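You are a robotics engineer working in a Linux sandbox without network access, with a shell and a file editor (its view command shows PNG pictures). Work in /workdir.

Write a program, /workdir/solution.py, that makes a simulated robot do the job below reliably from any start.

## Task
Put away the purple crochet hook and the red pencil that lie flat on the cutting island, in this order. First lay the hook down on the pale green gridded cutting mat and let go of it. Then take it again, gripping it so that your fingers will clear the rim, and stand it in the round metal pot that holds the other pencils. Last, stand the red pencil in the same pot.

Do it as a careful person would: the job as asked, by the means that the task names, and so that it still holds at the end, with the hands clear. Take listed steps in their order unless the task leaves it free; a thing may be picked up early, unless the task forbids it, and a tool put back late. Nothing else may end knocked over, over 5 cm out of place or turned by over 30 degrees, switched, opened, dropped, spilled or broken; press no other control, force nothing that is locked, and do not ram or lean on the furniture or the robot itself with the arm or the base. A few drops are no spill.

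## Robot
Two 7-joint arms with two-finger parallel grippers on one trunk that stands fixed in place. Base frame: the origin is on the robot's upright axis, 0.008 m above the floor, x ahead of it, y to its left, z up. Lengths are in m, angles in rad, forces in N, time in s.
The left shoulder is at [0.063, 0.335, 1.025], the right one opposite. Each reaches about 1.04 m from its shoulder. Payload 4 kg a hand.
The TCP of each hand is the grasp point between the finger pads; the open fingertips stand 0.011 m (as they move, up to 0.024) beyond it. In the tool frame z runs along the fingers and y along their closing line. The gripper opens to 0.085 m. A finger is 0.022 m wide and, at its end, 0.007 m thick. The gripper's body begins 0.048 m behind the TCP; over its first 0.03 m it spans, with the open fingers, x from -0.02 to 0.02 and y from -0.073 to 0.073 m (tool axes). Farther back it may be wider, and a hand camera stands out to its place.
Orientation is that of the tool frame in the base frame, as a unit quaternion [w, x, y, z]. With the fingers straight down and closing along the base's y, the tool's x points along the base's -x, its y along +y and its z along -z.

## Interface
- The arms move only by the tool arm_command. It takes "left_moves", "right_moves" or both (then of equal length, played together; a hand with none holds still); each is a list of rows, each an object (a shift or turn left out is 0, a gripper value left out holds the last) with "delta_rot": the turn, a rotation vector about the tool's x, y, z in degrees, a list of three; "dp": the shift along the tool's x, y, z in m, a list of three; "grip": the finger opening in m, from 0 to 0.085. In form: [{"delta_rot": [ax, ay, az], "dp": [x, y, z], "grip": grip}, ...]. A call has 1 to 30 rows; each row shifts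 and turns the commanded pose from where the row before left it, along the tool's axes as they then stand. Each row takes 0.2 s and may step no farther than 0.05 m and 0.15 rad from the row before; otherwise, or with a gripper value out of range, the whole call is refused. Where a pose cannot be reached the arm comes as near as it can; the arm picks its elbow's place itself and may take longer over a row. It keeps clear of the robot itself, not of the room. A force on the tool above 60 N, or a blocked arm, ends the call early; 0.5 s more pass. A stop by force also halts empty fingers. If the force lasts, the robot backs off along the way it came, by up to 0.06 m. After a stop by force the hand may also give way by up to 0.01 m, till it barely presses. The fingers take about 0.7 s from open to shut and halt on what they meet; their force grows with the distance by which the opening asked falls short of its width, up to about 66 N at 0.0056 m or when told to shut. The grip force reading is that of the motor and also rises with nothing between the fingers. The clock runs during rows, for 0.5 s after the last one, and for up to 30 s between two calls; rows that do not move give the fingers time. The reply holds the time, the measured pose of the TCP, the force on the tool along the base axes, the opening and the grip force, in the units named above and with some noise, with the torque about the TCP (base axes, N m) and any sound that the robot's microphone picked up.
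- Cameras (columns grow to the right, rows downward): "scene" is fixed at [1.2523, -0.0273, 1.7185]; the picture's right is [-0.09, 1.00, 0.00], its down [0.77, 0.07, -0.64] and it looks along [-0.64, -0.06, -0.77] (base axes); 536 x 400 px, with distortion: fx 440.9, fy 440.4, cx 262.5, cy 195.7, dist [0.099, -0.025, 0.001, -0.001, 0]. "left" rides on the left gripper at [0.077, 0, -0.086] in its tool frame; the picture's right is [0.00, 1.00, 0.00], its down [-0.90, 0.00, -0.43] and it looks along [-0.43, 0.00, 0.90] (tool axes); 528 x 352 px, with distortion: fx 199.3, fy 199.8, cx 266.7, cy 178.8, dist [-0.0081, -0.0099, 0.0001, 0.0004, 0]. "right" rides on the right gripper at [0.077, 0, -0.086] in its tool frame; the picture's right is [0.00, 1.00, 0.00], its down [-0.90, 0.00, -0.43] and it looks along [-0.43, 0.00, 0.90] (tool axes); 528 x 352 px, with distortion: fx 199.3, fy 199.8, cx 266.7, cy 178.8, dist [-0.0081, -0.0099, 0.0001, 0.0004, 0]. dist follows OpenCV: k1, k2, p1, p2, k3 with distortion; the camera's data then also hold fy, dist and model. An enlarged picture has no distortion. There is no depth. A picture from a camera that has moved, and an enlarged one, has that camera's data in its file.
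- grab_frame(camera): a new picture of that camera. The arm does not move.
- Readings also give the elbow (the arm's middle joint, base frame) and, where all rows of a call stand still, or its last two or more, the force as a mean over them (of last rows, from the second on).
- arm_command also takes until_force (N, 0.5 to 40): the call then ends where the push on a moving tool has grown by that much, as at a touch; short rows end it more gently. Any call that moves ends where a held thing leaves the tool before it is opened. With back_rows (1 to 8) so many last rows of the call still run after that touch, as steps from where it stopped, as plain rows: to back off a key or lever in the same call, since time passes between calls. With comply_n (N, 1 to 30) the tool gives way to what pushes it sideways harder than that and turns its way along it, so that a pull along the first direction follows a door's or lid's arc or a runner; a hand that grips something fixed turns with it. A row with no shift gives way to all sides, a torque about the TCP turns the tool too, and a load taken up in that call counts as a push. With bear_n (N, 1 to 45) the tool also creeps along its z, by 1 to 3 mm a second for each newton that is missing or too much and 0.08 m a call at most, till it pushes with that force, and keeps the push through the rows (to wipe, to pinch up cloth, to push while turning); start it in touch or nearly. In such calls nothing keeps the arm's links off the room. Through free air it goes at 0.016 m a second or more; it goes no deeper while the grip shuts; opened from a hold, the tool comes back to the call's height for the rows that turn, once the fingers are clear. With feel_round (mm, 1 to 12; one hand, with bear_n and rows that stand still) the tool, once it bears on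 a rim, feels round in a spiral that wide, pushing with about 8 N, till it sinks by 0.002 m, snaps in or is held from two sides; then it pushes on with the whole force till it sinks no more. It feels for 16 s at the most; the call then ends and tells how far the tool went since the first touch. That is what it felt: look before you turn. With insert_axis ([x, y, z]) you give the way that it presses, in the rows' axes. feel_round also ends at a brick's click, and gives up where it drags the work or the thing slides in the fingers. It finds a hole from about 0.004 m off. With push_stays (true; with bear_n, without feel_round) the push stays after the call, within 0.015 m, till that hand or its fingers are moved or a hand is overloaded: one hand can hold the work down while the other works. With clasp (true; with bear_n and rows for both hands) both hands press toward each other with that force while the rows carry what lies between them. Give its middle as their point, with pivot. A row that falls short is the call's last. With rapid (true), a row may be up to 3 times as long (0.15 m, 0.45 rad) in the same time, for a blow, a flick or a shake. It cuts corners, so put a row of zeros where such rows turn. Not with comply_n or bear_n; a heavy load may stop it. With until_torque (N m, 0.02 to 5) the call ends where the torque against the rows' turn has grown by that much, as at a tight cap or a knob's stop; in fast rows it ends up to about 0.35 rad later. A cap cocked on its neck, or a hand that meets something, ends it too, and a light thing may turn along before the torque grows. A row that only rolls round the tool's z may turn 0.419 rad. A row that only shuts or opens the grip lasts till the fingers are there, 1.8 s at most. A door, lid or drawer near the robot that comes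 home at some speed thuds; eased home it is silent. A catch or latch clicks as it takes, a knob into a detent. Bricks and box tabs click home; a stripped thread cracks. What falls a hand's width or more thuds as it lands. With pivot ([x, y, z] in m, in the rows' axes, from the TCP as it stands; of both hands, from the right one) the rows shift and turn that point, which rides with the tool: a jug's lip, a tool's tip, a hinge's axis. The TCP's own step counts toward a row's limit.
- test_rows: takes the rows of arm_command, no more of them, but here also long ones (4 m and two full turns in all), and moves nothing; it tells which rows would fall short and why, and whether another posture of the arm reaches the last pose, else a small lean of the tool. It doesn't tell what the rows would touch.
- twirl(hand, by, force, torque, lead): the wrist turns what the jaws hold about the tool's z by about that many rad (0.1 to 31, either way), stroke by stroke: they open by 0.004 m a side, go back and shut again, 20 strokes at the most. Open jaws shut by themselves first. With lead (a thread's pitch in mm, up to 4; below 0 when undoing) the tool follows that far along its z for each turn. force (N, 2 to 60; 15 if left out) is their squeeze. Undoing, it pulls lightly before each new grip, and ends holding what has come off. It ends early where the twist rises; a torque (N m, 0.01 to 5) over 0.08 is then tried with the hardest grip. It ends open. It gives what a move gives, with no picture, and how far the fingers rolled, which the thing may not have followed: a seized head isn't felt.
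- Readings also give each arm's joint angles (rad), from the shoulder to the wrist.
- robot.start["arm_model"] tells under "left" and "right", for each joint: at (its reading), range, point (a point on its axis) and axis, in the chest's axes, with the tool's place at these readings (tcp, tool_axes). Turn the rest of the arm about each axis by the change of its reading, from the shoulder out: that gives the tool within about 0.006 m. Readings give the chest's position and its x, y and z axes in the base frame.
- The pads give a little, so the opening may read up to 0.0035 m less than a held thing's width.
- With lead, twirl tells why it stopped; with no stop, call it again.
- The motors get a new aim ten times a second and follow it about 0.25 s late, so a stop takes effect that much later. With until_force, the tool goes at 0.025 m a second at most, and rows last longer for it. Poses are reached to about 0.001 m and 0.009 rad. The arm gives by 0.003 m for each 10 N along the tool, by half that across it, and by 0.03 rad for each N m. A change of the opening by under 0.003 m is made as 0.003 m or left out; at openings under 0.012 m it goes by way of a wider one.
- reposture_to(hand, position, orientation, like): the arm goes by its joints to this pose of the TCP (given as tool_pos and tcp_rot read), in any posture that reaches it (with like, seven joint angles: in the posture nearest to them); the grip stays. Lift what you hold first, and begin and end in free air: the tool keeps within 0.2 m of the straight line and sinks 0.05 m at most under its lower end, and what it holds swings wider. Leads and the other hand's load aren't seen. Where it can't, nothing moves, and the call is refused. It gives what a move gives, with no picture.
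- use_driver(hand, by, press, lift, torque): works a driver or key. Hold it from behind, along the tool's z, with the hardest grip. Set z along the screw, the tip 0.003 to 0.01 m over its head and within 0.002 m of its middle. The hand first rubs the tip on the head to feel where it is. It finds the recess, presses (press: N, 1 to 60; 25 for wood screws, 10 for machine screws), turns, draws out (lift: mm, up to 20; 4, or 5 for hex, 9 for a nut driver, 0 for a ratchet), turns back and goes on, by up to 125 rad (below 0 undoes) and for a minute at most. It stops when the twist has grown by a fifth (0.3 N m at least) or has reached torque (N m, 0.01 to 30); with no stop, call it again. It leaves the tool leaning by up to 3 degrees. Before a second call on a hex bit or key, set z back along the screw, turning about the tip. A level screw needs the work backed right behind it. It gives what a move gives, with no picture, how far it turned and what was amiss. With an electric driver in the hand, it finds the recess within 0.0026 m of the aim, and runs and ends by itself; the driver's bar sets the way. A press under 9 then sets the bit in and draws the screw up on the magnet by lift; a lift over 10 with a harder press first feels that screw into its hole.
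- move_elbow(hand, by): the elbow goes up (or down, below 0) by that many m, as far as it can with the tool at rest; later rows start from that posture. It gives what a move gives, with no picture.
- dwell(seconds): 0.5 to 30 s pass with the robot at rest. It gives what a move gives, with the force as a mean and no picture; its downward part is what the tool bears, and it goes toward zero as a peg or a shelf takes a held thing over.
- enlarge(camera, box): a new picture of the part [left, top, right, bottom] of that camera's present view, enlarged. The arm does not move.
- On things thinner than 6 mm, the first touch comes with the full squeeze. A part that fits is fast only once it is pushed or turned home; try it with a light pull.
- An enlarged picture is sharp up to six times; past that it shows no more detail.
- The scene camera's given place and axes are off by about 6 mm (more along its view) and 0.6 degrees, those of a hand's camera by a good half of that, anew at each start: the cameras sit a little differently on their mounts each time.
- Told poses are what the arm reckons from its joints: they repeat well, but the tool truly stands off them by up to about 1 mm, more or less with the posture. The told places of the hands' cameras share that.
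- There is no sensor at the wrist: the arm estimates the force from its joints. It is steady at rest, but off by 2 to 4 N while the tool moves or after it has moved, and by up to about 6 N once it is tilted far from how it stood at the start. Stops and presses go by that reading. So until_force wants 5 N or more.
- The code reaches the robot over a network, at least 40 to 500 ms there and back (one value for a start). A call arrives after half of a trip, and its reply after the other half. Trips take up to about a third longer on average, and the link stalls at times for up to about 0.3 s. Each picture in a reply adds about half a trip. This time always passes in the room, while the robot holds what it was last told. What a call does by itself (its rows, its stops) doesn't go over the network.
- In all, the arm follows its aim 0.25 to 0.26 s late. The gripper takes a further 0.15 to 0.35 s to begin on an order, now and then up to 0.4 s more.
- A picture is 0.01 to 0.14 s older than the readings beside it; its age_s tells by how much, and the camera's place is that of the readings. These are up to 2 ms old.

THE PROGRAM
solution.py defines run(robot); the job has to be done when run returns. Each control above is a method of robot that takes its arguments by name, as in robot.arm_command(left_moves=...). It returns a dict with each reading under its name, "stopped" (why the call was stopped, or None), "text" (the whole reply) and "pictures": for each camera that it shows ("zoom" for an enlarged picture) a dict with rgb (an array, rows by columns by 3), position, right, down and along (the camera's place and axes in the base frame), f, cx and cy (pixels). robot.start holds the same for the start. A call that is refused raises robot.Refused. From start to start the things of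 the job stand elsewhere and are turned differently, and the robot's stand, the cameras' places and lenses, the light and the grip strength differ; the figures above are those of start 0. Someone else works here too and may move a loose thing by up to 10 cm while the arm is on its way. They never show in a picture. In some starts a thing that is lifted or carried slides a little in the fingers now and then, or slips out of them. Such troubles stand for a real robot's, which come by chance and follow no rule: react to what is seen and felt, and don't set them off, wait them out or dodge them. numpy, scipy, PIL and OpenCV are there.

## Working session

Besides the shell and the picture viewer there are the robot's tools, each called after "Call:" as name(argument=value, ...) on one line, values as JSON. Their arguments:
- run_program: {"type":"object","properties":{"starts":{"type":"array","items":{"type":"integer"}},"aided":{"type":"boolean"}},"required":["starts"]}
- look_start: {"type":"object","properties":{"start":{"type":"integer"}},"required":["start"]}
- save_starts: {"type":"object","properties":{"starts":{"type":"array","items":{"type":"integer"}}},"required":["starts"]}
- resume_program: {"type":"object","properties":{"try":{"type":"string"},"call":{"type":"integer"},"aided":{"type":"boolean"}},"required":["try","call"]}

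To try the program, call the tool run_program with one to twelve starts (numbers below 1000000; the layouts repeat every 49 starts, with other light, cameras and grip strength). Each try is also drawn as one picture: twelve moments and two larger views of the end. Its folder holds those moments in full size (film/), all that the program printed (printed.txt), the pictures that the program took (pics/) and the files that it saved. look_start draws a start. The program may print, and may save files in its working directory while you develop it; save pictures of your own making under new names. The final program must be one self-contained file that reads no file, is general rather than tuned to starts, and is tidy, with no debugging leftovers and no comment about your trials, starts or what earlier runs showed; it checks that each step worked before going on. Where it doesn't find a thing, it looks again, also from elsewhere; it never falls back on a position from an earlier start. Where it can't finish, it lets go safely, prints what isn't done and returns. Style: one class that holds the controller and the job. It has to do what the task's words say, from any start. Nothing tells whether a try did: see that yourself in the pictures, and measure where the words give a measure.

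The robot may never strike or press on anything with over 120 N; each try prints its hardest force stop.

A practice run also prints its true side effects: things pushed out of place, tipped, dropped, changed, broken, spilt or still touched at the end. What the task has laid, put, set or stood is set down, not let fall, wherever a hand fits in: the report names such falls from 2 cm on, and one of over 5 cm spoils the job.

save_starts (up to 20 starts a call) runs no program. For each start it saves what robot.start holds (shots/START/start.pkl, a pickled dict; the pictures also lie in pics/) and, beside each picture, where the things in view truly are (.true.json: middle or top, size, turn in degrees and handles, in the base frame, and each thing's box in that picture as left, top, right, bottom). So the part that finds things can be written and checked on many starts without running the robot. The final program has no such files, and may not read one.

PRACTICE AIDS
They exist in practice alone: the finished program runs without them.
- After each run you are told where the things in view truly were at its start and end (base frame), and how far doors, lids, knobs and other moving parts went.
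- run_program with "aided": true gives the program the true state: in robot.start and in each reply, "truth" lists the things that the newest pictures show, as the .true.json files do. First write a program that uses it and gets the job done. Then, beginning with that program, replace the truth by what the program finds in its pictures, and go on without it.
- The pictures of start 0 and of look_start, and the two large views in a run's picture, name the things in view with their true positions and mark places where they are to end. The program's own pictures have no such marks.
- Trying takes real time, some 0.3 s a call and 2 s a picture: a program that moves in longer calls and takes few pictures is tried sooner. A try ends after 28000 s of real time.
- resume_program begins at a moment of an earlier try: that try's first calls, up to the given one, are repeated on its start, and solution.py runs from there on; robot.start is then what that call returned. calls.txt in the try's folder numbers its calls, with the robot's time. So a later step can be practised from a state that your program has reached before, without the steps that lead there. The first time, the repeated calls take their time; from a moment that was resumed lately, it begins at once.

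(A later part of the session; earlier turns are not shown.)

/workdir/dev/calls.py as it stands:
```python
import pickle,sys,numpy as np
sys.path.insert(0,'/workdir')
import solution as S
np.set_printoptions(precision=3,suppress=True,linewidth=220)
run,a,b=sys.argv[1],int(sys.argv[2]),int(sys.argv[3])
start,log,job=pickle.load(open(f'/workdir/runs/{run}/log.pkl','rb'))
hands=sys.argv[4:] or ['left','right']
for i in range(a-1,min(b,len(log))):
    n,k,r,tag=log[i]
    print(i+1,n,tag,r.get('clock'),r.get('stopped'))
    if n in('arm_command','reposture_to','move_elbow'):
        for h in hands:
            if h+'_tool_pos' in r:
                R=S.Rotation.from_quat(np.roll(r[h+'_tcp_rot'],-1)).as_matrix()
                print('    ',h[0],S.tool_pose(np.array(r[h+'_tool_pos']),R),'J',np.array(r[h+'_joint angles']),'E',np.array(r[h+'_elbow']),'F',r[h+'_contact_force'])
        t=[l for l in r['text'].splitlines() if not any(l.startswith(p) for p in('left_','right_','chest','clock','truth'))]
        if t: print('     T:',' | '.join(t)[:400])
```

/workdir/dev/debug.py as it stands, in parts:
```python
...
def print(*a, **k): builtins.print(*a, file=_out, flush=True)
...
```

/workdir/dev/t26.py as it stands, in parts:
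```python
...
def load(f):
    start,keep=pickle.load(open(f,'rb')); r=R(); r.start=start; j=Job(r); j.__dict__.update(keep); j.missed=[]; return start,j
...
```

```bash
cd /workdir && for s in 267 207; do echo == $s; grep -E "choose_grasp|!!|FINAL|END|plan_entry .* cost [0-9]" runs/036_start$s/dbg.txt | cut -c1-130; done; echo == 161; grep -E "!!|FINAL|END" runs/036_start161/dbg.txt | cut -c1-200; python3 - <<'EOF'
import pickle
start,log,job=pickle.load(open('/workdir/runs/036_start161/log.pkl','rb'))
for i,(n,k,r,tag) in enumerate(log):
    if r.get('stopped') and 'as was asked' not in r['stopped']: print(i+1,tag,r['stopped'])
EOF
```

```text
== 267
[35 72] choose_grasp hook left reach 0.014 turn 0 pitch 30 roll 0 skew 0 [ 1.8 60.8]
[57 120] choose_grasp hook left reach 0.014 turn 180 pitch 60 roll 0 skew -5 [ 3.5 37.8]
[75 158] choose_grasp hook right reach 0.135 turn 180 pitch 60 roll 0 skew 0 [ 1.5 25.5]
[90 197] plan_entry hook cost 23.9
   FINAL hook [-12. -28.  16.] span 0.143 108
[117 253] choose_grasp pencil right reach 0.014 turn 180 pitch 40 roll -8 skew 10 [71.7 71.5]
[136 295] choose_grasp pencil left reach 0.040 turn 180 pitch 40 roll 4 skew 0 [ 4.2 50. ]
[149 328] !! /pick: stopped in row 4 (left hand): the held thing left the tool; the commanded pose is now the measured one (np.flo
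[162 349] choose_grasp pencil left reach 0.040 turn 180 pitch 40 roll 0 skew -5 [ 3.5 49.8]
[170 370] !! /pick/confirm: the pencil is not where it was expected None
[183 389] choose_grasp pencil left reach 0.075 turn 180 pitch 50 roll 8 skew -20 [71.6 49.2]
[193 417] !! /pick: the grip missed the pencil (np.float64(0.6413793103448275), np.float32(-0.15691459))
[209 443] choose_grasp pencil right reach 0.040 turn 180 pitch 50 roll 4 skew -15 [35.9 66.9]
[230 484] !! /lay/confirm: the pencil is not where it was expected (array([ 0.8486,  0.2792,  0.9308, -2.8953,  0.    ]), np.float
[244 506] choose_grasp pencil left reach 0.040 turn 180 pitch 50 roll 0 skew 0 [ 0.  48.5]
[263 542] choose_grasp pencil right reach 0.141 turn 180 pitch 60 roll 0 skew 0 [ 0.5 39.9]
[274 575] plan_entry pencil cost 40.3
[276 578] !! /stand/travel: stopped in row 4 (right hand): the held thing left the tool; the commanded pose is now the measured on
[289 598] choose_grasp pencil left reach 0.110 turn 180 pitch 40 roll 0 skew 0 [ 0.1 50.2]
[308 635] choose_grasp pencil right reach 0.141 turn 180 pitch 60 roll 0 skew 0 [ 0.8 39.2]
[320 669] plan_entry pencil cost 40.3
   FINAL hook [ -3. -30.  16.] span 0.143 107
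   FINAL pencil [-19. -22.  19.] span 0.151 24
END 728.5 348 standing {'hook', 'pencil'} cpu 107.469060587
== 207
[34 57] choose_grasp hook left reach 0.050 turn 180 pitch 60 roll 0 skew 0 [ 0.1 39.3]
[50 91] !! /lay: stopped in row 3 (left hand): the held thing left the tool; the commanded pose is now the measured one (np.float6
[62 105] choose_grasp hook left reach 0.135 turn 180 pitch 60 roll 0 skew 0 [ 0.1 36.3]
[74 129] !! /lay/travel: stopped in row 6 (left hand): the held thing left the tool; the commanded pose is now the measured one (n
[85 140] choose_grasp hook left reach 0.072 turn 180 pitch 60 roll 0 skew 0 [ 0.5 37.3]
[104 173] choose_grasp hook left reach 0.135 turn 180 pitch 60 roll 0 skew 0 [ 0.6 25. ]
[113 191] plan_entry hook cost 26.3
[115 194] !! /stand/travel: stopped in row 4 (left hand): the held thing left the tool; the commanded pose is now the measured one
[130 213] choose_grasp hook left reach 0.135 turn 180 pitch 50 roll 0 skew 5 [ 6.  28.9]
[140 233] plan_entry hook cost 30.4
[142 236] !! /stand/travel: stopped in row 7 (left hand): the held thing left the tool; the commanded pose is now the measured one
[153 246] choose_grasp hook right reach 0.135 turn 180 pitch 40 roll 0 skew 0 [ 0.  33.1]
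[166 275] plan_entry hook cost 33.7
   FINAL hook [ 29. -10.  15.] span 0.142 72
[191 327] choose_grasp pencil right reach 0.040 turn 180 pitch -12 roll 0 skew 0 [ 0. 39.]
[209 360] choose_grasp pencil left reach 0.040 turn 180 pitch 60 roll 0 skew 0 [ 0.2 31.6]
[223 390] !! /lay/travel: stopped in row 7 (left hand): the held thing left the tool; the commanded pose is now the measured one (
[236 407] choose_grasp pencil left reach 0.040 turn 180 pitch 60 roll 0 skew 0 [ 1.3 32.1]
[257 448] choose_grasp pencil left reach 0.141 turn 180 pitch 60 roll 0 skew 0 [ 0.  18.6]
[265 464] !! /pick: stopped in row 4 (left hand): the held thing left the tool; the commanded pose is now the measured one (np.flo
[277 476] choose_grasp pencil left reach 0.141 turn 180 pitch 60 roll 0 skew 0 [ 0.  18.6]
[287 496] !! /pick: stopped in row 4 (left hand): the held thing left the tool; the commanded pose is now the measured one (np.flo
[299 508] choose_grasp pencil left reach 0.141 turn 180 pitch 60 roll 0 skew 0 [ 0.  18.6]
[309 529] plan_entry pencil cost 20.0
   FINAL hook [ 29. -10.  15.] span 0.142 72
   FINAL pencil [-27. -15.  23.] span 0.157 15
END 585.3 338 standing {'pencil', 'hook'} cpu 109.188233017
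== 161
   FINAL hook [ 15. -29.  15.] span 0.143 73
[119 246] !! /lay/confirm: the pencil is not where it was expected None
   FINAL hook [ 15. -29.  15.] span 0.143 73
   FINAL pencil [ 23. -14.  19.] span 0.152 22
END 364.6 174 standing {'hook', 'pencil'} cpu 58.586813921
114 /lay/touch stopped in row 6 (right hand): the force on the tool passed its limit at 60 N (the readings are from after the stop); the commanded pose is now the measured one
```

```bash
cd /workdir && grep -v -E "feel_top|find_shafts|find_pencils" runs/036_start161/dbg.txt | cut -c1-170 | sed -n '20,42p'; python3 dev/calls.py 036_start161 111 118 right | cut -c1-200 | grep -v "T: right joints allow a turn about the tool's z of: [^|]*$"; cat runs/036_start161/printed.txt | tail -5; ls runs/036_start161/pics | tail -22
```

```text
[84 183] find_pot [0.702  0.21   0.9365] [0.49 0.4 ] [-4.  -4.  -0.5]
[97 202] find_pot [0.706  0.215  0.9365] [0.56 0.28] [ 0.   1.  -0.5]
[97 202] find_standing hook 1.00
   FINAL hook [ 15. -29.  15.] span 0.143 73
[97 202] choose_grasp pencil right reach 0.075 turn 0 pitch 40 roll 0 skew 0 [ 0.1 42.4]
[104 222] confirm pencil [0.6346 0.082  0.9405 1.6273 0.    ] [0.95 1.34] err al -2.2 ac -1.0 z -0.5 an -0.8
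[106 227] MOVED fabric bolt [0.66, -0.256, 0.591] -86.0 -> [0.657, 0.074, 0.624] -85.0 0 /pick/touch
[106 227] touch True [0.631 0.15  0.963 1.628 0.702 0.003] F[0.4, -1.3, 1.7] over -0.2
[109 232] plan_entry pencil cost inf
[112 236] check_hold pencil w0.0076 centre err al 0.8 ac 3.8 y -0.1
[115 242] touch True [ 0.68  -0.276  0.966  1.526  0.698  0.   ] F[-0.9, 0.6, 0.6] over 0.2
[119 246] !! /lay/confirm: the pencil is not where it was expected None
the pencil is not where it was expected
[123 258] untangle reposture [-0.103, -0.185, 0.225, 1.349, -0.244, 1.117, 0.347]
[133 269] find_rod pencil [ 0.6989 -0.3418  0.9438  1.5299  0.    ] [4.   4.   0.97 0.15] err al -2.8 ac -1.3 z -0.2 an -0.3
[133 269] choose_grasp pencil left reach 0.141 turn 180 pitch 50 roll 0 skew 5 [ 3.  32.3]
[141 292] confirm pencil [ 0.698  -0.3423  0.9438  1.5389  0.    ] [0.99 0.36] err al -3.3 ac 0.3 z -0.2 an 0.2
[142 294] MOVED fabric bolt [0.657, 0.074, 0.624] -85.0 -> [0.66, -0.256, 0.591] -86.0 0 /pick
[143 297] touch True [ 0.702 -0.191  0.964 -1.518  0.878  0.001] F[0.7, -0.4, 1.1] over -0.9
[146 301] plan_entry pencil cost 34.2
[151 316] find_pot [0.702  0.209  0.9368] [0.49 0.39] [-4.  -5.  -0.2]
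[152 316] measure_hold pencil True [-0.    0.48] true swing -0.1
[152 316] check_hold pencil w0.0088 centre err al 3.9 ac 0.1 y -0.4
111 arm_command /lay/travel 235.6 None
     r [ 0.677 -0.275  1.004  1.526  0.696 -0.004] J [-3.063 -1.007 -2.108  0.887 -1.414  1.948  2.056] E [ 0.416 -0.287  1.245] F [1.2, -0.6, 1.9]
112 arm_command /lay/travel 236.5 None
     r [ 0.679 -0.276  1.     1.517  0.699  0.004] J [-3.06  -1.009 -2.108  0.902 -1.417  1.936  2.065] E [ 0.416 -0.286  1.245] F [0.0, -1.5, -1.2]
113 arm_command /lay 237.8 None
     r [ 0.68  -0.277  0.978  1.526  0.697 -0.006] J [-3.058 -1.038 -2.11   0.92  -1.419  1.922  2.098] E [ 0.423 -0.284  1.234] F [-0.8, 0.6, 1.2]
114 arm_command /lay/touch 239.6 stopped in row 6 (right hand): the force on the tool passed its limit at 60 N (the readings are from after the stop); the commanded pose is now the measured one
     r [ 0.68  -0.277  0.972  1.524  0.697 -0.007] J [-3.056 -1.045 -2.11   0.929 -1.421  1.915  2.107] E [ 0.424 -0.284  1.231] F [0.5, -0.5, 0.5]
     T: right joints allow a turn about the tool's z of: [5.061, -0.873] | stops so far: 1, the hardest at 60 N | stopped in row 6 (right hand): the force on the tool passed its limit at 60 N (the rea
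115 arm_command /lay/touch 242.1 stopped in row 9 (right hand): the force on the tool changed by as much as was asked; the commanded pose now lies on the row's line, as far along as the tool got
     r [ 0.68  -0.276  0.966  1.526  0.698  0.   ] J [-3.049 -1.049 -2.107  0.946 -1.422  1.906  2.128] E [ 0.425 -0.281  1.23 ] F [-0.9, 0.6, 0.6]
     T: right joints allow a turn about the tool's z of: [5.061, -0.873] | stops so far: 1, the hardest at 60 N | stopped in row 9 (right hand): the force on the tool changed by as much as was asked; 
116 arm_command /lay 243.0 None
     r [ 0.679 -0.276  0.967  1.526  0.699 -0.001] J [-3.049 -1.049 -2.107  0.944 -1.422  1.908  2.124] E [ 0.425 -0.281  1.23 ] F [-0.7, 0.4, -0.6]
     T: right joints allow a turn about the tool's z of: [5.061, -0.873] | stops so far: 1, the hardest at 60 N
117 arm_command /lay 244.5 None
     r [ 0.679 -0.276  0.967  1.526  0.698  0.   ] J [-3.049 -1.049 -2.107  0.944 -1.422  1.908  2.124] E [ 0.425 -0.281  1.23 ] F [-0.6, 0.4, -0.5]
     T: right joints allow a turn about the tool's z of: [5.061, -0.873] | stops so far: 1, the hardest at 60 N
118 arm_command /lay 246.0 None
     r [ 0.679 -0.277  1.002  1.524  0.697 -0.   ] J [-3.054 -1.03  -2.053  0.881 -1.464  1.972  2.059] E [ 0.421 -0.284  1.237] F [-1.1, -0.9, -1.0]
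     T: right joints allow a turn about the tool's z of: [5.061, -0.873] | stops so far: 1, the hardest at 60 N
156_zoom.json
156_zoom.png
158_zoom.json
158_zoom.png
160_zoom.json
160_zoom.png
169_zoom.json
169_zoom.png
181_zoom.json
181_zoom.png
182_zoom.json
182_zoom.png
190_zoom.json
190_zoom.png
197_zoom.json
197_zoom.png
199_zoom.json
199_zoom.png
201_zoom.json
201_zoom.png
203_zoom.json
203_zoom.png
```

```bash
cd /workdir && cat src/c_see.py
```

```text
    # ------------------------------------------------------------------ pictures

    def snap(self, camera, box):
        """An enlarged picture, with the pose and the opening of the hand that took it."""
        picture = self.robot.enlarge(camera=camera, box=[int(v) for v in box])["pictures"]["zoom"]
        return picture, ((*self.frame(camera), self.opening(camera)) if camera in HANDS else None)

    def view(self, camera, picture, stance):
        """The View of a picture, with the camera's place corrected and the gripper masked out."""
        image = np.log(picture["rgb"].astype(np.float32) + 8)
        eye = np.array(picture["position"], float)
        if stance:
            eye += stance[1] @ self.mount[camera]
        lens = np.array([[picture["f"], 0, picture["cx"]], [0, picture["f"], picture["cy"]], [0, 0, 1]])
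        turn = lens @ np.array([picture["right"], picture["down"], picture["along"]])
        matrix = np.c_[turn, -turn @ eye]
        valid = np.ones(image.shape[:2], np.float32)
        if stance:
            tcp, axes, opening = stance
            spheres = hand_spheres(opening)
            spheres = spheres[spheres[:, 2] > -0.09]
            centres = tcp + spheres[:, :3] @ axes.T
            rays = (centres - eye) / norm(centres - eye)[:, None]
            across = np.cross(rays, axes[:, 1])
            across /= norm(across)[:, None]
            arc = np.linspace(0, 2 * np.pi, 16, endpoint=False)[:, None, None]
            ring = (np.cos(arc) * across + np.sin(arc) * np.cross(rays, across)) * (spheres[:, 3:] + 0.0025)
            for outline in project(matrix, centres + ring).transpose(1, 0, 2):
                cv2.fillPoly(valid, [np.clip(outline, -9999, 9999).astype(np.int32)], 0)
        return View(image, valid, matrix)

    def look_at(self, camera, points):
        """A View of just as much of the camera's field as shows the points."""
        lens = self.robot.start["pictures"][camera]
        eye, turn = np.array(lens["position"]), np.array([lens["right"], lens["down"], lens["along"]])
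        if camera in HANDS:
            tcp, axes = self.frame(camera)
            eye, turn = tcp + axes @ CAMERA, turn @ self.frame(camera, self.robot.start)[1] @ axes.T
        pixels = project(np.c_[turn, -turn @ eye], points) * lens["f"] + [lens["cx"], lens["cy"]]
        size = np.array(lens["rgb"].shape[1::-1])
        low = np.clip(pixels.min(0), 0, size - 60)
        high = np.clip(pixels.max(0), low + 60, size)
        return self.view(camera, *self.snap(camera, [*low, *high]))

    @staticmethod
    def block(centre, half, bottom, top):
        """The corners of an upright square block."""
        return np.array([[centre[0] + x, centre[1] + y, z]
                         for x, y, z in product((-half, half), (-half, half), (bottom, top))])

    @staticmethod
    def level_grid(corner, shape, step, height):
        rows, columns = np.indices(shape)
        return np.dstack([corner[0] + rows * step, corner[1] + columns * step, np.full(shape, height)])

    @staticmethod
    def read(view, points):
        """The log colours that a view shows at a grid of points, and which of them it shows."""
        pixels = project(view.matrix, points)
        return sample(view.image, pixels), sample(view.valid, pixels) > 0.99

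    @staticmethod
    def tint(image):
        """Red over green and blue over green."""
        return image[..., ::2] - image[..., 1:2]

    def calibrate(self, hand, shots):
        """Find how a camera sits on its mount from the edges of the open finger pads."""
        tcp, axes, opening = shots[0][1]
        matrix = self.view(hand, *shots[0]).matrix
        inner, outer, tip = opening / 2, opening / 2 + 0.0066, 0.011
        edges = np.array([[(0.011, inner, tip), (0.011, outer, tip)], [(0.011, inner, tip), (-0.011, inner, tip)],
                          [(-0.011, inner, tip), (-0.011, inner, -0.02)], [(0.011, inner, tip), (0.011, inner, -0.02)],
                          [(0.011, outer, tip), (0.011, outer, -0.02)]])
        edges = np.concatenate([edges, edges * [1, -1, 1]])
        steps = np.linspace(0.15, 0.85, 8)[:, None]
        points = (edges[:, :1] * (1 - steps) + edges[:, 1:] * steps).reshape(-1, 3)
        run = np.diff(project(matrix, tcp + edges @ axes.T), axis=1)[:, 0]
        normals = np.repeat(run[:, ::-1] * [1, -1] / norm(run)[:, None], len(steps), 0)
        greys = [np.log(picture["rgb"].mean(2).astype(np.float32) + 8) for picture, _ in shots]
        shift = np.zeros(3)
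        for span, blur in ((0.008, 1.5), (0.0012, 0.8)):
            tried = shift + np.array(list(product(np.linspace(-span, span, 21), repeat=3)))
            pixels = project(matrix, tcp + (points - tried[:, None]) @ axes.T)
            score = 0
            for grey in greys:
                slope = np.dstack(np.gradient(cv2.GaussianBlur(grey, (0, 0), blur))[::-1])
                score = score + np.sqrt(np.abs(dot(sample(slope, pixels), normals))).mean(1)
            shift = tried[np.argmax(score)]
        self.mount[hand] = self.mount[hand] + shift

    # ------------------------------------------------------------------ finding things

    @classmethod
    def stereo(cls, views, heights, shrink):
        """Points on the edges that the views agree on, found by sweeping a level plane."""
        def small(image):
            return cv2.resize(image, None, fx=1 / shrink, fy=1 / shrink, interpolation=cv2.INTER_AREA)

        def plane(matrix, height):
            return np.c_[matrix[:, :2], matrix[:, 2] * height + matrix[:, 3]]

        def mismatch(difference):
            return cv2.blur(cv2.transform(np.abs(difference), np.ones((1, 3))), (7, 7))

        scale = np.array([[1, 0, (1 - shrink) / 2], [0, 1, (1 - shrink) / 2], [0, 0, shrink]]) / shrink
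        views = [View(small(v.image), small(v.valid), scale @ v.matrix) for v in views]
        smooth = [cv2.GaussianBlur(v.image, (0, 0), 0.9) for v in views]
        details = [image - cv2.GaussianBlur(image, (0, 0), 3.5) for image in smooth]
        size, cloud = views[0].valid.shape[::-1], []
        for index, view in enumerate(views):
            costs = np.empty((len(heights), *view.valid.shape), np.float32)
            for level, height in enumerate(heights):
                first, second = np.full((2, *view.valid.shape), 9, np.float32)
                for other in set(range(len(views))) - {index}:
                    warp = plane(views[other].matrix, height) @ np.linalg.inv(plane(view.matrix, height))
                    seen, valid = (cv2.warpPerspective(a, warp, size, flags=cv2.INTER_LINEAR | cv2.WARP_INVERSE_MAP)
                                   for a in (details[other], views[other].valid))
                    cost = mismatch(seen - details[index]) + 9 * (1 - valid)
                    first, second = np.minimum(first, cost), np.minimum(second, np.maximum(first, cost))
                costs[level] = (first + second) / 2
            best = np.clip(costs.argmin(0), 1, len(heights) - 2)
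            below, least, above = (np.take_along_axis(costs, best[None] + k, 0)[0] for k in (-1, 0, 1))
            costs[np.abs(heights[:, None, None] - heights[best]) < 0.007 + 0.006 * shrink] = 9
            sure = (least < 0.6 * mismatch(details[index])) & (least < 0.7 * costs.min(0))
            sure &= (least <= np.minimum(below, above)) & (cv2.erode(view.valid, disc(3)) > 0.99)
            sure = cv2.morphologyEx(sure.astype(np.uint8), cv2.MORPH_OPEN, np.ones((3, 3))) > 0
            edge = np.hypot(*np.gradient(smooth[index], axis=(0, 1))).sum(2)
            sure &= edge > 0.75 * cv2.dilate(edge, disc(6))
            part = (below - above) / np.maximum(2 * (np.maximum(below, above) - least), 1e-6)
            level = (heights[best] + np.clip(part, -0.5, 0.5) * (heights[1] - heights[0]))[sure]
            rows, columns = np.nonzero(sure)
            eye, rays = cls.eye(view), np.c_[columns, rows, np.ones(len(rows))] @ np.linalg.inv(view.matrix[:, :3]).T
            cloud.append(eye + rays * ((level - eye[2]) / rays[:, 2])[:, None])
        return cloud

    @staticmethod
    def agreed(clouds, within):
        """The points of several clouds that another cloud has too."""
        kept = []
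        for index, cloud in enumerate(clouds):
            others = cKDTree(np.vstack(clouds[:index] + clouds[index + 1:]))
            kept.append(cloud[others.query(cloud, distance_upper_bound=within)[0] < within])
        return np.vstack(kept)

    @staticmethod
    def cells(points):
        """The map cells of points."""
        index = np.rint((points[..., :2] - MAP_CORNER) / CELL).astype(int)
        return np.clip(index[..., 0], 0, MAP_SHAPE[0] - 1), np.clip(index[..., 1], 0, MAP_SHAPE[1] - 1)

    def map_heights(self, views):
        """Set the height of the top and the relief of what lies on it. Returns which map cells
        show flat markings, such as the mat's grid."""
        levels, self.relief, flat = [], np.zeros(MAP_SHAPE), np.zeros(MAP_SHAPE, bool)
        heights = np.arange(EYE_HEIGHT - 0.47, EYE_HEIGHT - 0.2, 0.004)
        for series in views.values():
            cloud = self.agreed(self.stereo(series, heights, 1) + self.stereo(series, heights[::2], 2), 0.005)
            spread = cloud[np.unique(np.rint(cloud / 0.012), axis=0, return_index=True)[1], 2]
            counts = [np.sum(np.abs(spread - height) < 0.005) for height in heights]
            level = np.median(spread[np.abs(spread - heights[np.argmax(counts)]) < 0.007])
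            above = cloud[:, 2] - level + MAT_THICKNESS
            np.maximum.at(self.relief, self.cells(cloud), np.where(above > 0.016, above, 0))
            flat[self.cells(cloud[np.abs(above - MAT_THICKNESS) < 0.008])] = True
            levels.append(level - MAT_THICKNESS / 2)
        self.top = np.median(self.felt or levels)
        return flat

    def map_surfaces(self, views, flat):
        """Set which map cells are the mat and which of them are bare. Returns the colours of all
        cells and which of the others are free of edges."""
        grid = self.level_grid(MAP_CORNER, MAP_SHAPE, CELL, self.top + MAT_THICKNESS)
        layers, slopes = [], []
        for series in views.values():
            stack = []
            for view in series:
                image, valid = self.read(view._replace(image=cv2.GaussianBlur(view.image, (0, 0), 1.2)), grid)
                stack.append(np.where(valid[..., None], image, np.nan))
                slopes.append(np.hypot(*np.gradient(stack[-1], axis=(0, 1))).max(2))
            if layers:
                stack = stack - middle((middle(stack) - middle(layers)).reshape(-1, 3))
            layers += list(stack)
        mosaic = middle(layers)
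        plain = middle(slopes) < 0.07
        tint, light = self.tint(mosaic), mosaic[..., 1]
        bright = light > np.nanpercentile(light[flat], 90) - 0.4
        labels, count = ndimage.label(ndimage.binary_opening(bright, disc(3)))
        inner = ndimage.binary_erosion(labels > 0, disc(3))
        marks = ndimage.sum(flat & inner, labels, np.arange(1, count + 1))
        if not count or marks.max() < 30:
            raise Trouble("the cutting mat was not found")
        self.mat = ndimage.binary_fill_holes(labels == 1 + np.argmax(marks))
        depth = ndimage.distance_transform_edt(self.mat) * CELL
        colour = middle(mosaic[(depth > 0.01) & (depth < 0.04)])
        off = tint - self.tint(colour)
        bluer = np.clip(np.nanpercentile(off[depth > 0.01, 1], 90) / 2, 0.04, 0.1)
        bare = self.mat & (np.abs(off[..., 0]) < 0.1) & (off[..., 1] < bluer) & (light > colour[1] - 0.3)
        bare = ndimage.median_filter(bare, 3)
        for things in (self.mat & ~bare, ~ndimage.binary_dilation(self.mat, disc(2)) & ~plain):
            labels = ndimage.label(ndimage.binary_fill_holes(things))[0]
            for label, box in enumerate(ndimage.find_objects(labels), 1):
                thing = labels[box] == label
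                if thing.sum() >= 8 and max(thing.shape) * CELL < 0.065:
                    self.relief[box] = np.maximum(self.relief[box], 0.02 * thing)
        self.bare = bare & (self.relief == 0)
        return mosaic, plain & ~self.mat & (self.relief == 0)

    def map_free_top(self, plain):
        """Set which map cells are the empty top between the mat, the pot and the rods, and how far
        each cell is outside that part of the island (below 0 inside it)."""
        marks = np.transpose(self.cells(np.array([self.pot, *(place[:3] for place in self.lying.values())])))
        hull, ring = np.zeros(MAP_SHAPE, np.uint8), np.zeros(MAP_SHAPE, np.uint8)
        cv2.fillPoly(hull, [cv2.convexHull(np.vstack([np.argwhere(self.mat), marks])[:, ::-1].astype(np.int32))], 1)
        for row, column in marks[1:]:
            cv2.circle(ring, (int(column), int(row)), 7, 1)
        labels = ndimage.label(ndimage.binary_opening(plain, disc(2)))[0]
        counts = np.bincount(labels[ring > 0], minlength=2)
        self.free = (labels == 1 + np.argmax(counts[1:])) & (cv2.dilate(hull, disc(5)) > 0)
        outside = (hull == 0) | (self.relief > 0.025)
        self.astray = (ndimage.distance_transform_edt(outside) - ndimage.distance_transform_edt(~outside)) * CELL

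    def tidy_relief(self, mosaic):
        """Drop tall specks, and fill in tall things between their edges wherever the top doesn't show."""
        for least in (0.1, 0.06):
            support = cv2.filter2D((self.relief > least - 0.02).astype(np.float32), -1, disc(8))
            self.relief[(self.relief > least) & (support < 16)] = 0
        tall = np.where(self.relief > 0.025, self.relief, 0).astype(np.float32)
        filled = cv2.dilate(cv2.morphologyEx(tall, cv2.MORPH_CLOSE, disc(40)), disc(8))
        clear = np.zeros(MAP_SHAPE, bool)
        for name, place in self.lying.items():
            clear[self.cells(along_rod(place, np.arange(0, RODS[name].length, CELL / 2)))] = True
        clear = ndimage.binary_dilation(clear, disc(4)) | self.mat | self.free
        clear |= np.abs(mosaic - middle(mosaic[self.free])).max(2) < 0.25
        clear |= norm(self.level_grid(MAP_CORNER, MAP_SHAPE, CELL, self.top) - self.pot) < POT_RADIUS + 0.03
        self.relief = np.maximum(self.relief, filled * ndimage.binary_opening(~clear, disc(3)))

    def rim_scores(self, views, corner, shape, step):
        """For each place of a grid, how much of a ring like the pot's rim the views show round it."""
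        reach = int(POT_RADIUS / step) + 4
        rows, columns = np.mgrid[-reach:reach + 1, -reach:reach + 1] * step
        ring = np.exp(-((np.hypot(rows, columns) - POT_RADIUS + 0.001) / 0.002) ** 2)
        ring /= ring.sum()
        twice = 2 * np.arctan2(columns, rows)
        grid = self.level_grid(corner, shape, step, self.top + POT_HEIGHT)
        total, weight = 0, 0.3
        for view in views:
            image, valid = self.read(view, grid)
            valid = ndimage.binary_erosion(valid, iterations=3).astype(float)
            dx, dy = np.gradient(cv2.GaussianBlur(image.mean(2), (0, 0), 0.8) / step)
            strength = valid / (dx ** 2 + dy ** 2 + 30 ** 2)
            total = total + (cv2.filter2D((dx ** 2 - dy ** 2) * strength, -1, ring * np.cos(twice))
                             + cv2.filter2D(2 * dx * dy * strength, -1, ring * np.sin(twice)))
            weight = weight + cv2.filter2D(valid, -1, ring)
        return total / weight

    def find_pot(self, views, near=None):
        """The middle of the pot's foot, or None."""
        if near is None:
            corner, shape, step = MAP_CORNER, tuple(2 * n for n in MAP_SHAPE), CELL / 2
        else:
            corner, shape, step = near[:2] - 0.18, (360, 360), 0.001
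        scores = self.rim_scores(views, corner, shape, step)
        best = np.unravel_index(np.argmax(scores), shape)
        self.debug = scores[best], np.max(np.where(np.hypot(*(np.indices(shape) - np.array(best)[:, None, None])) * step > 0.012, scores, 0))
        return np.r_[corner + np.array(best) * step, self.top] if scores[best] > 0.38 else None

    def find_pencils(self, views):
        """The feet and the tops of the pencils in the pot, found by their sharpened wooden ends."""
        turns, radii = np.radians(np.arange(0, 360, 1.5)), np.arange(0.038, 0.068, 0.0015)
        heights = np.arange(POT_HEIGHT + 0.016, PENCIL_TOPS, 0.002)
        grid = self.pot + (way(turns)[:, None] * radii[:, None])[:, :, None] + heights[:, None] * UP
        blobs, colours = [], []
        for view in views:
            pixels = project(view.matrix, grid)
            millimetre = norm(pixels - np.roll(pixels, 1, 0)).mean() / (1000 * radii.mean() * turns[1])
            image = cv2.GaussianBlur(view.image, (0, 0), 0.5 * millimetre)
            over = image - np.median(image, (0, 1))
            warmth = over[..., 0] - over[..., 2]
            wood = np.clip(np.minimum.reduce([warmth / 0.3, (1.1 - warmth) / 0.3, over[..., 1] / 0.4]), 0, 1)
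            blob = cv2.GaussianBlur(wood, (0, 0), 1.5 * millimetre) - cv2.GaussianBlur(wood, (0, 0), 7 * millimetre)
            pixels = pixels.reshape(len(turns), -1, 2)
            blobs.append(sample(blob, pixels))
            colours.append(sample(cv2.GaussianBlur(image, (0, 0), millimetre), pixels))
        scores = (np.mean(blobs, 0) - np.std(blobs, 0) - 0.5 * norm(np.std(colours, 0))).reshape(grid.shape[:3])
        peaks = scores == ndimage.maximum_filter(scores, (7, 15, 40), mode=("wrap", "nearest", "nearest"))
        cones = grid[peaks & (scores > 0.1) & (heights > heights[0])]
        feet = self.pot + PENCIL_FEET * way(bearing(cones - self.pot))
        return list(zip(feet, feet + 1.16 * (cones - feet)))

    def find_shafts(self, views):
        """The feet and the rough tops of the pencils in the pot, found as lines unlike both their sides."""
        turns, skews = np.radians(np.arange(0, 360, 2))[:, None], np.radians(np.arange(-16, 17, 2))
        feet = self.pot + PENCIL_FEET * way(turns + 2 * skews)
        rises = self.pot + (POT_RADIUS - 0.0085) * way(turns - skews) + POT_HEIGHT * UP - feet
        points = feet[:, :, None] + np.linspace(0.2, 1.15, 16)[:, None] * rises[:, :, None]
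        ridges, colours = [], []
        for view in views:
            across = np.cross(rises[:, :, None], points - self.eye(view))
            across /= norm(across)[..., None]
            view = view._replace(image=cv2.GaussianBlur(view.image, (0, 0), 1.5))
            left, *inner, right = (self.read(view, (points + aside * across).reshape(-1, 16, 3))[0]
                                   for aside in (-0.0075, -0.0015, 0.0015, 0.0075))
            ridges.append(np.sqrt(np.clip(dot(inner - left, inner - right).min(0), 0, 0.25)))
            colours += inner
        scores = (np.mean(ridges, 0) - 0.3 * norm(np.std(colours, 0))).mean(-1).reshape(feet.shape[:2])
        found = (scores == ndimage.maximum_filter1d(scores.max(1), 13, mode="wrap")[:, None]) & (scores > 0.12)
        return list(zip(feet[found], (feet + 1.35 * rises)[found]))

    def find_standing(self, name, views):
        """The foot and the top of a rod that stands in the pot, upright or leaning on its rim; or None."""
        rod, steps = RODS[name], np.arange(-0.045, 0.046, 0.005)
        feet = np.array([(x, y, POT_FLOOR) for x, y in product(steps, steps) if np.hypot(x, y) < 0.047])
        rims = (POT_RADIUS - 0.003 - rod.width / 2) * way(np.radians(np.arange(0, 360, 3))) + POT_HEIGHT * UP
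        upward = np.vstack([rims[:, None] - feet, np.tile(UP, (1, len(feet), 1))])
        upward /= norm(upward)[..., None]
        along = np.linspace(0.02, rod.length - 0.02, 16)
        points = self.pot + feet[:, None] + along[:, None] * upward[:, :, None]
        scores = []
        for view in views:
            tint = self.tint(cv2.GaussianBlur(view.image, (0, 0), 1.5))
            like = np.clip(self.likeness(name, tint - np.median(tint, (0, 1))) / 0.7, 0, 1)
            seen = sample(like, project(view.matrix, points).reshape(len(upward), -1, 2)).reshape(points.shape[:3])
            scores.append([seen[..., along < rod.body].mean(-1), seen[..., rod.length - along < rod.body].mean(-1)])
        scores = np.mean(scores, 0).max(0)
        best = np.unravel_index(np.argmax(scores), scores.shape)
        self.debug = scores[best]
        foot = self.pot + feet[best[1]]
        return (foot, foot + rod.length * upward[best]) if scores[best] > 0.45 else None

    @staticmethod
    def likeness(name, tint):
        """About 1 for the colour of the rod and 0 for a dull one, given the tint over the ground's."""
        red, blue = tint[..., 0], tint[..., 1]
        if name == "hook":
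            return np.minimum(red / 0.37, blue / 0.52) - 2 * np.maximum(red - blue - 0.1, 0)
        return red + np.minimum(blue + 0.15, 0) - 2 * np.maximum(blue - 0.3, 0)

    def fit_rod(self, name, view, line):
        """Fit a rod to what a view shows near a line through the middle of its coloured body. Returns
        that line, the share of the body that shows, and a vote for the tip lying ahead; or None."""
        rod, step = RODS[name], 0.0005
        along, across = np.arange(-0.17, 0.17, step), np.arange(-0.018, 0.0181, step)
        inside, span = np.abs(across) < 0.33 * rod.width, round(rod.body / step)
        flanks = [np.abs(across - side * (rod.width / 2 + 0.005)) < 0.002 for side in (-1, 1)]
        for _ in range(3):
            left = way(line[3] + np.pi / 2)
            image, valid = self.read(view, along_rod(line, along)[:, None] + across[:, None] * left)
            near = valid & (np.abs(along) < rod.body * 0.7)[:, None] & (np.abs(across) > rod.width * 0.7)
            if near.sum() < 200:
                return None
            image = cv2.GaussianBlur(image, (0, 0), 1.2)
            like = self.likeness(name, self.tint(image) - np.median(self.tint(image)[near], 0)) * valid
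            known = valid[:, inside].all(1)
            ground = np.minimum(*(like[:, flank].mean(1) for flank in flanks))
            profile = ndimage.gaussian_filter1d(like[:, inside].mean(1) - np.maximum(ground, 0), 2)
            full = np.percentile(profile[np.abs(along) < rod.body / 2], 85)
            if full < 0.35:
                return None
            gain = known * np.clip(profile / full - 0.55, -0.3, 0.3)
            slide = along[np.argmax(ndimage.uniform_filter1d(gain, span) - 0.02 * np.abs(along))]
            hits = (np.abs(along - slide) < rod.body / 2) & (gain > 0)
            if hits.sum() < 40:
                return None
            weight = np.maximum(like[hits] - 0.4 * full, 1e-6) * (np.abs(across) < rod.width)
            skew, offset = np.polyfit(along[hits] - slide, weight @ across / weight.sum(1), 1)
            line = np.r_[along_rod(line, slide) + offset * left, line[3] + np.arctan(skew), line[4]]
        beyond = np.abs(along - slide) - rod.body / 2
        if np.mean(gain[(beyond > 0.012) & (beyond < 0.035)] > 0) > 0.3:
            return None
        if (weight > 0.15 * full).sum(1).mean() * step > rod.width * 1.6:
            return None
        soft = cv2.blur(image, (3, 5))
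        ridge = np.minimum(norm(soft[:, 8:-8] - soft[:, :-16]), norm(soft[:, 8:-8] - soft[:, 16:]))
        ridge = ridge[:, np.abs(across[8:-8]) < 0.003]
        tips = [(beyond > 0.004) & (beyond < 0.7 * (rod.length - rod.body)) & (side * (along - slide) > 0)
                & valid[:, np.abs(across) < 0.007].all(1) for side in (-1, 1)]
        marks = [np.median(ridge[tip], 0).max() if tip.sum() > 5 else 0.12 for tip in tips]
        return line, hits.sum() / span, marks[1] - marks[0]

    def streaks(self, name, view, near):
        """The lines of the streaks of a rod's colour that a view shows on the top."""
        corner, shape = (MAP_CORNER, (693, 933)) if near is None else (near[:2] - 0.3, (400, 400))
        grid = self.level_grid(corner, shape, 0.0015, self.top + RODS[name].height / 2)
        image, valid = self.read(view, grid)
        if not valid.any():
            return
        tint = self.tint(cv2.GaussianBlur(image, (0, 0), 1))
        labels = ndimage.label(valid & (self.likeness(name, tint - np.median(tint[valid], 0)) > 0.45))[0]
        for label, box in enumerate(ndimage.find_objects(labels), 1):
            points = grid[box][labels[box] == label]
            if 50 < len(points) < 1500:
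                spread, axes = np.linalg.eigh(np.cov(points[:, :2].T))
                if spread[1] > 0.008 ** 2 and spread[0] < 0.006 ** 2:
                    centre = points.mean(0)
                    yield np.r_[centre[:2], self.ground(centre) + RODS[name].height / 2, bearing(axes[:, 1]), 0]

    def without_pot(self, view):
        """The view without what the pot hides."""
        ring = self.pot + POT_RADIUS * way(np.radians(np.arange(0, 360, 15)))
        points, valid = np.vstack([ring, ring + POT_HEIGHT * UP]), view.valid.copy()
        if (points @ view.matrix[2, :3] + view.matrix[2, 3]).min() > 0.02:
            cv2.fillPoly(valid, [cv2.convexHull(project(view.matrix, points).astype(np.int32))], 0)
        return view._replace(valid=valid)

    def find_rod(self, name, views, near=None):
        """Where a rod lies, as the place of its butt followed by its heading and slope; or None."""
        rod, views = RODS[name], [self.without_pot(view) for view in views]
        tries = [(view, line) for view in views for line in self.streaks(name, view, near)]
        for last in (False, False, True):
            fits = [(self.fit_rod(name, view, line), view) for view, line in tries]
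            fits = [(*fit, self.eye(view)) for fit, view in fits if fit and fit[1] > 0.5]
            if not fits:
                return None
            lines, shares, votes, eyes = map(np.array, zip(*fits))
            alike = (norm(lines[:, None, :3] - lines[:, :3]) < 0.025) & (
                np.abs(np.sin(lines[:, None, 3] - lines[:, 3])) < 0.2)
            best = np.argmax(alike @ shares + 0.1 * shares)
            kept, turned = alike[best], np.sign(np.cos(lines[:, 3] - lines[best, 3]))
            weights = shares ** 12 * kept / (shares ** 12 @ kept)
            ahead = (weights * turned) @ way(lines[:, 3]) * np.sign((weights * turned) @ votes + 1e-9)
            slope = lines[best, 4] * np.sign(ahead @ way(lines[best, 3]))
            line = np.r_[weights @ lines[:, :3], bearing(ahead), slope]
            if not last:
                line = self.lift_line(rod, line, lines[kept], eyes[kept])
                tries = [(view, line) for view in views]
        self.debug = kept.sum(), len(fits), shares[kept].max(), (weights * turned) @ votes
        sure = kept.sum() > 1 and shares[kept].max() > 0.6
        return np.r_[along_rod(line, -rod.body / 2), line[3:]] if sure else None

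    def lift_line(self, rod, line, sights, eyes):
        """A rod's line, lifted off the ground where its sights from several eyes cross above it."""
        normals = np.array([np.cross(along_rod(sight, 1) - sight[:3], sight[:3] - eye)
                            for sight, eye in zip(sights, eyes)])
        normals /= norm(normals)[:, None]
        free, ends = np.array([way(line[3] + np.pi / 2), UP]), along_rod(line, [-rod.body / 2, rod.body / 2])
        if len(eyes) < 2 or np.linalg.svd(normals @ free.T, compute_uv=False)[1] < 0.1:
            return line
        ends += [np.linalg.lstsq(normals @ free.T, dot(normals, eyes - end), rcond=None)[0] @ free for end in ends]
        lowest = self.ground(ends) + rod.height / 2
        if (ends[:, 2] - lowest).max() < 0.008:
            return np.r_[line[:2], lowest.max(), line[3], 0]
        ends[:, 2] = np.maximum(ends[:, 2], lowest)
        ahead = ends[1] - ends[0]
        return np.r_[ends.mean(0), bearing(ahead), np.arcsin(ahead[2] / norm(ahead))]

    def measure_hold(self):
        """The grasp of a rod held by its tip, turned in the fingers as far as the hand's camera
        shows its butt to have swung; or None."""
        grasp, (tcp, axes) = self.taken, self.frame(self.taken.hand)
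        swings, across = np.arange(0.66, -0.24, -0.004), np.arange(-0.015, 0.0151, 0.001)
        butts = np.array([rod_in_hand(grasp._replace(pitch=grasp.pitch + swing))[0] for swing in swings])
        strip = tcp + (butts[:, None] + across[:, None] * [0, 1, 0]) @ axes.T
        image, valid = self.read(self.look_at(grasp.hand, strip.reshape(-1, 3)), strip)
        swings, image = swings[valid.all(1)], image[valid.all(1)]
        if not np.any(swings > 0.5):
            return None
        image = cv2.blur(image, (3, 3))
        colour = np.median(image[swings > 0.5][:, np.abs(across) < 0.003], (0, 1))
        apart = norm(self.tint(image - colour)) + 0.25 * np.abs((image - colour).mean(2))
        like = np.clip(1.5 - apart / 0.25, 0, 1)
        clear = 1 - np.minimum(like[:, :4].mean(1), like[:, -4:].mean(1))
        scores = np.cumsum((like[:, np.abs(across) < 0.006] - 0.5) * clear[:, None], 0).max(1)
        best = np.argmax(scores - 20 * np.abs(swings))
        self.debug = np.degrees(swings[best]), scores[best] / (best + 1)
        if scores[best] < 0.28 * best or swings[best] > 0.45:
            return None
        return grasp._replace(pitch=grasp.pitch + swings[best])

    @staticmethod
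    def eye(view):
        return -np.linalg.solve(view.matrix[:, :3], view.matrix[:, 3])

    def ground(self, point):
        """The height of the surface at a place."""
        return self.top + MAT_THICKNESS * self.mat[self.cells(point)]
```

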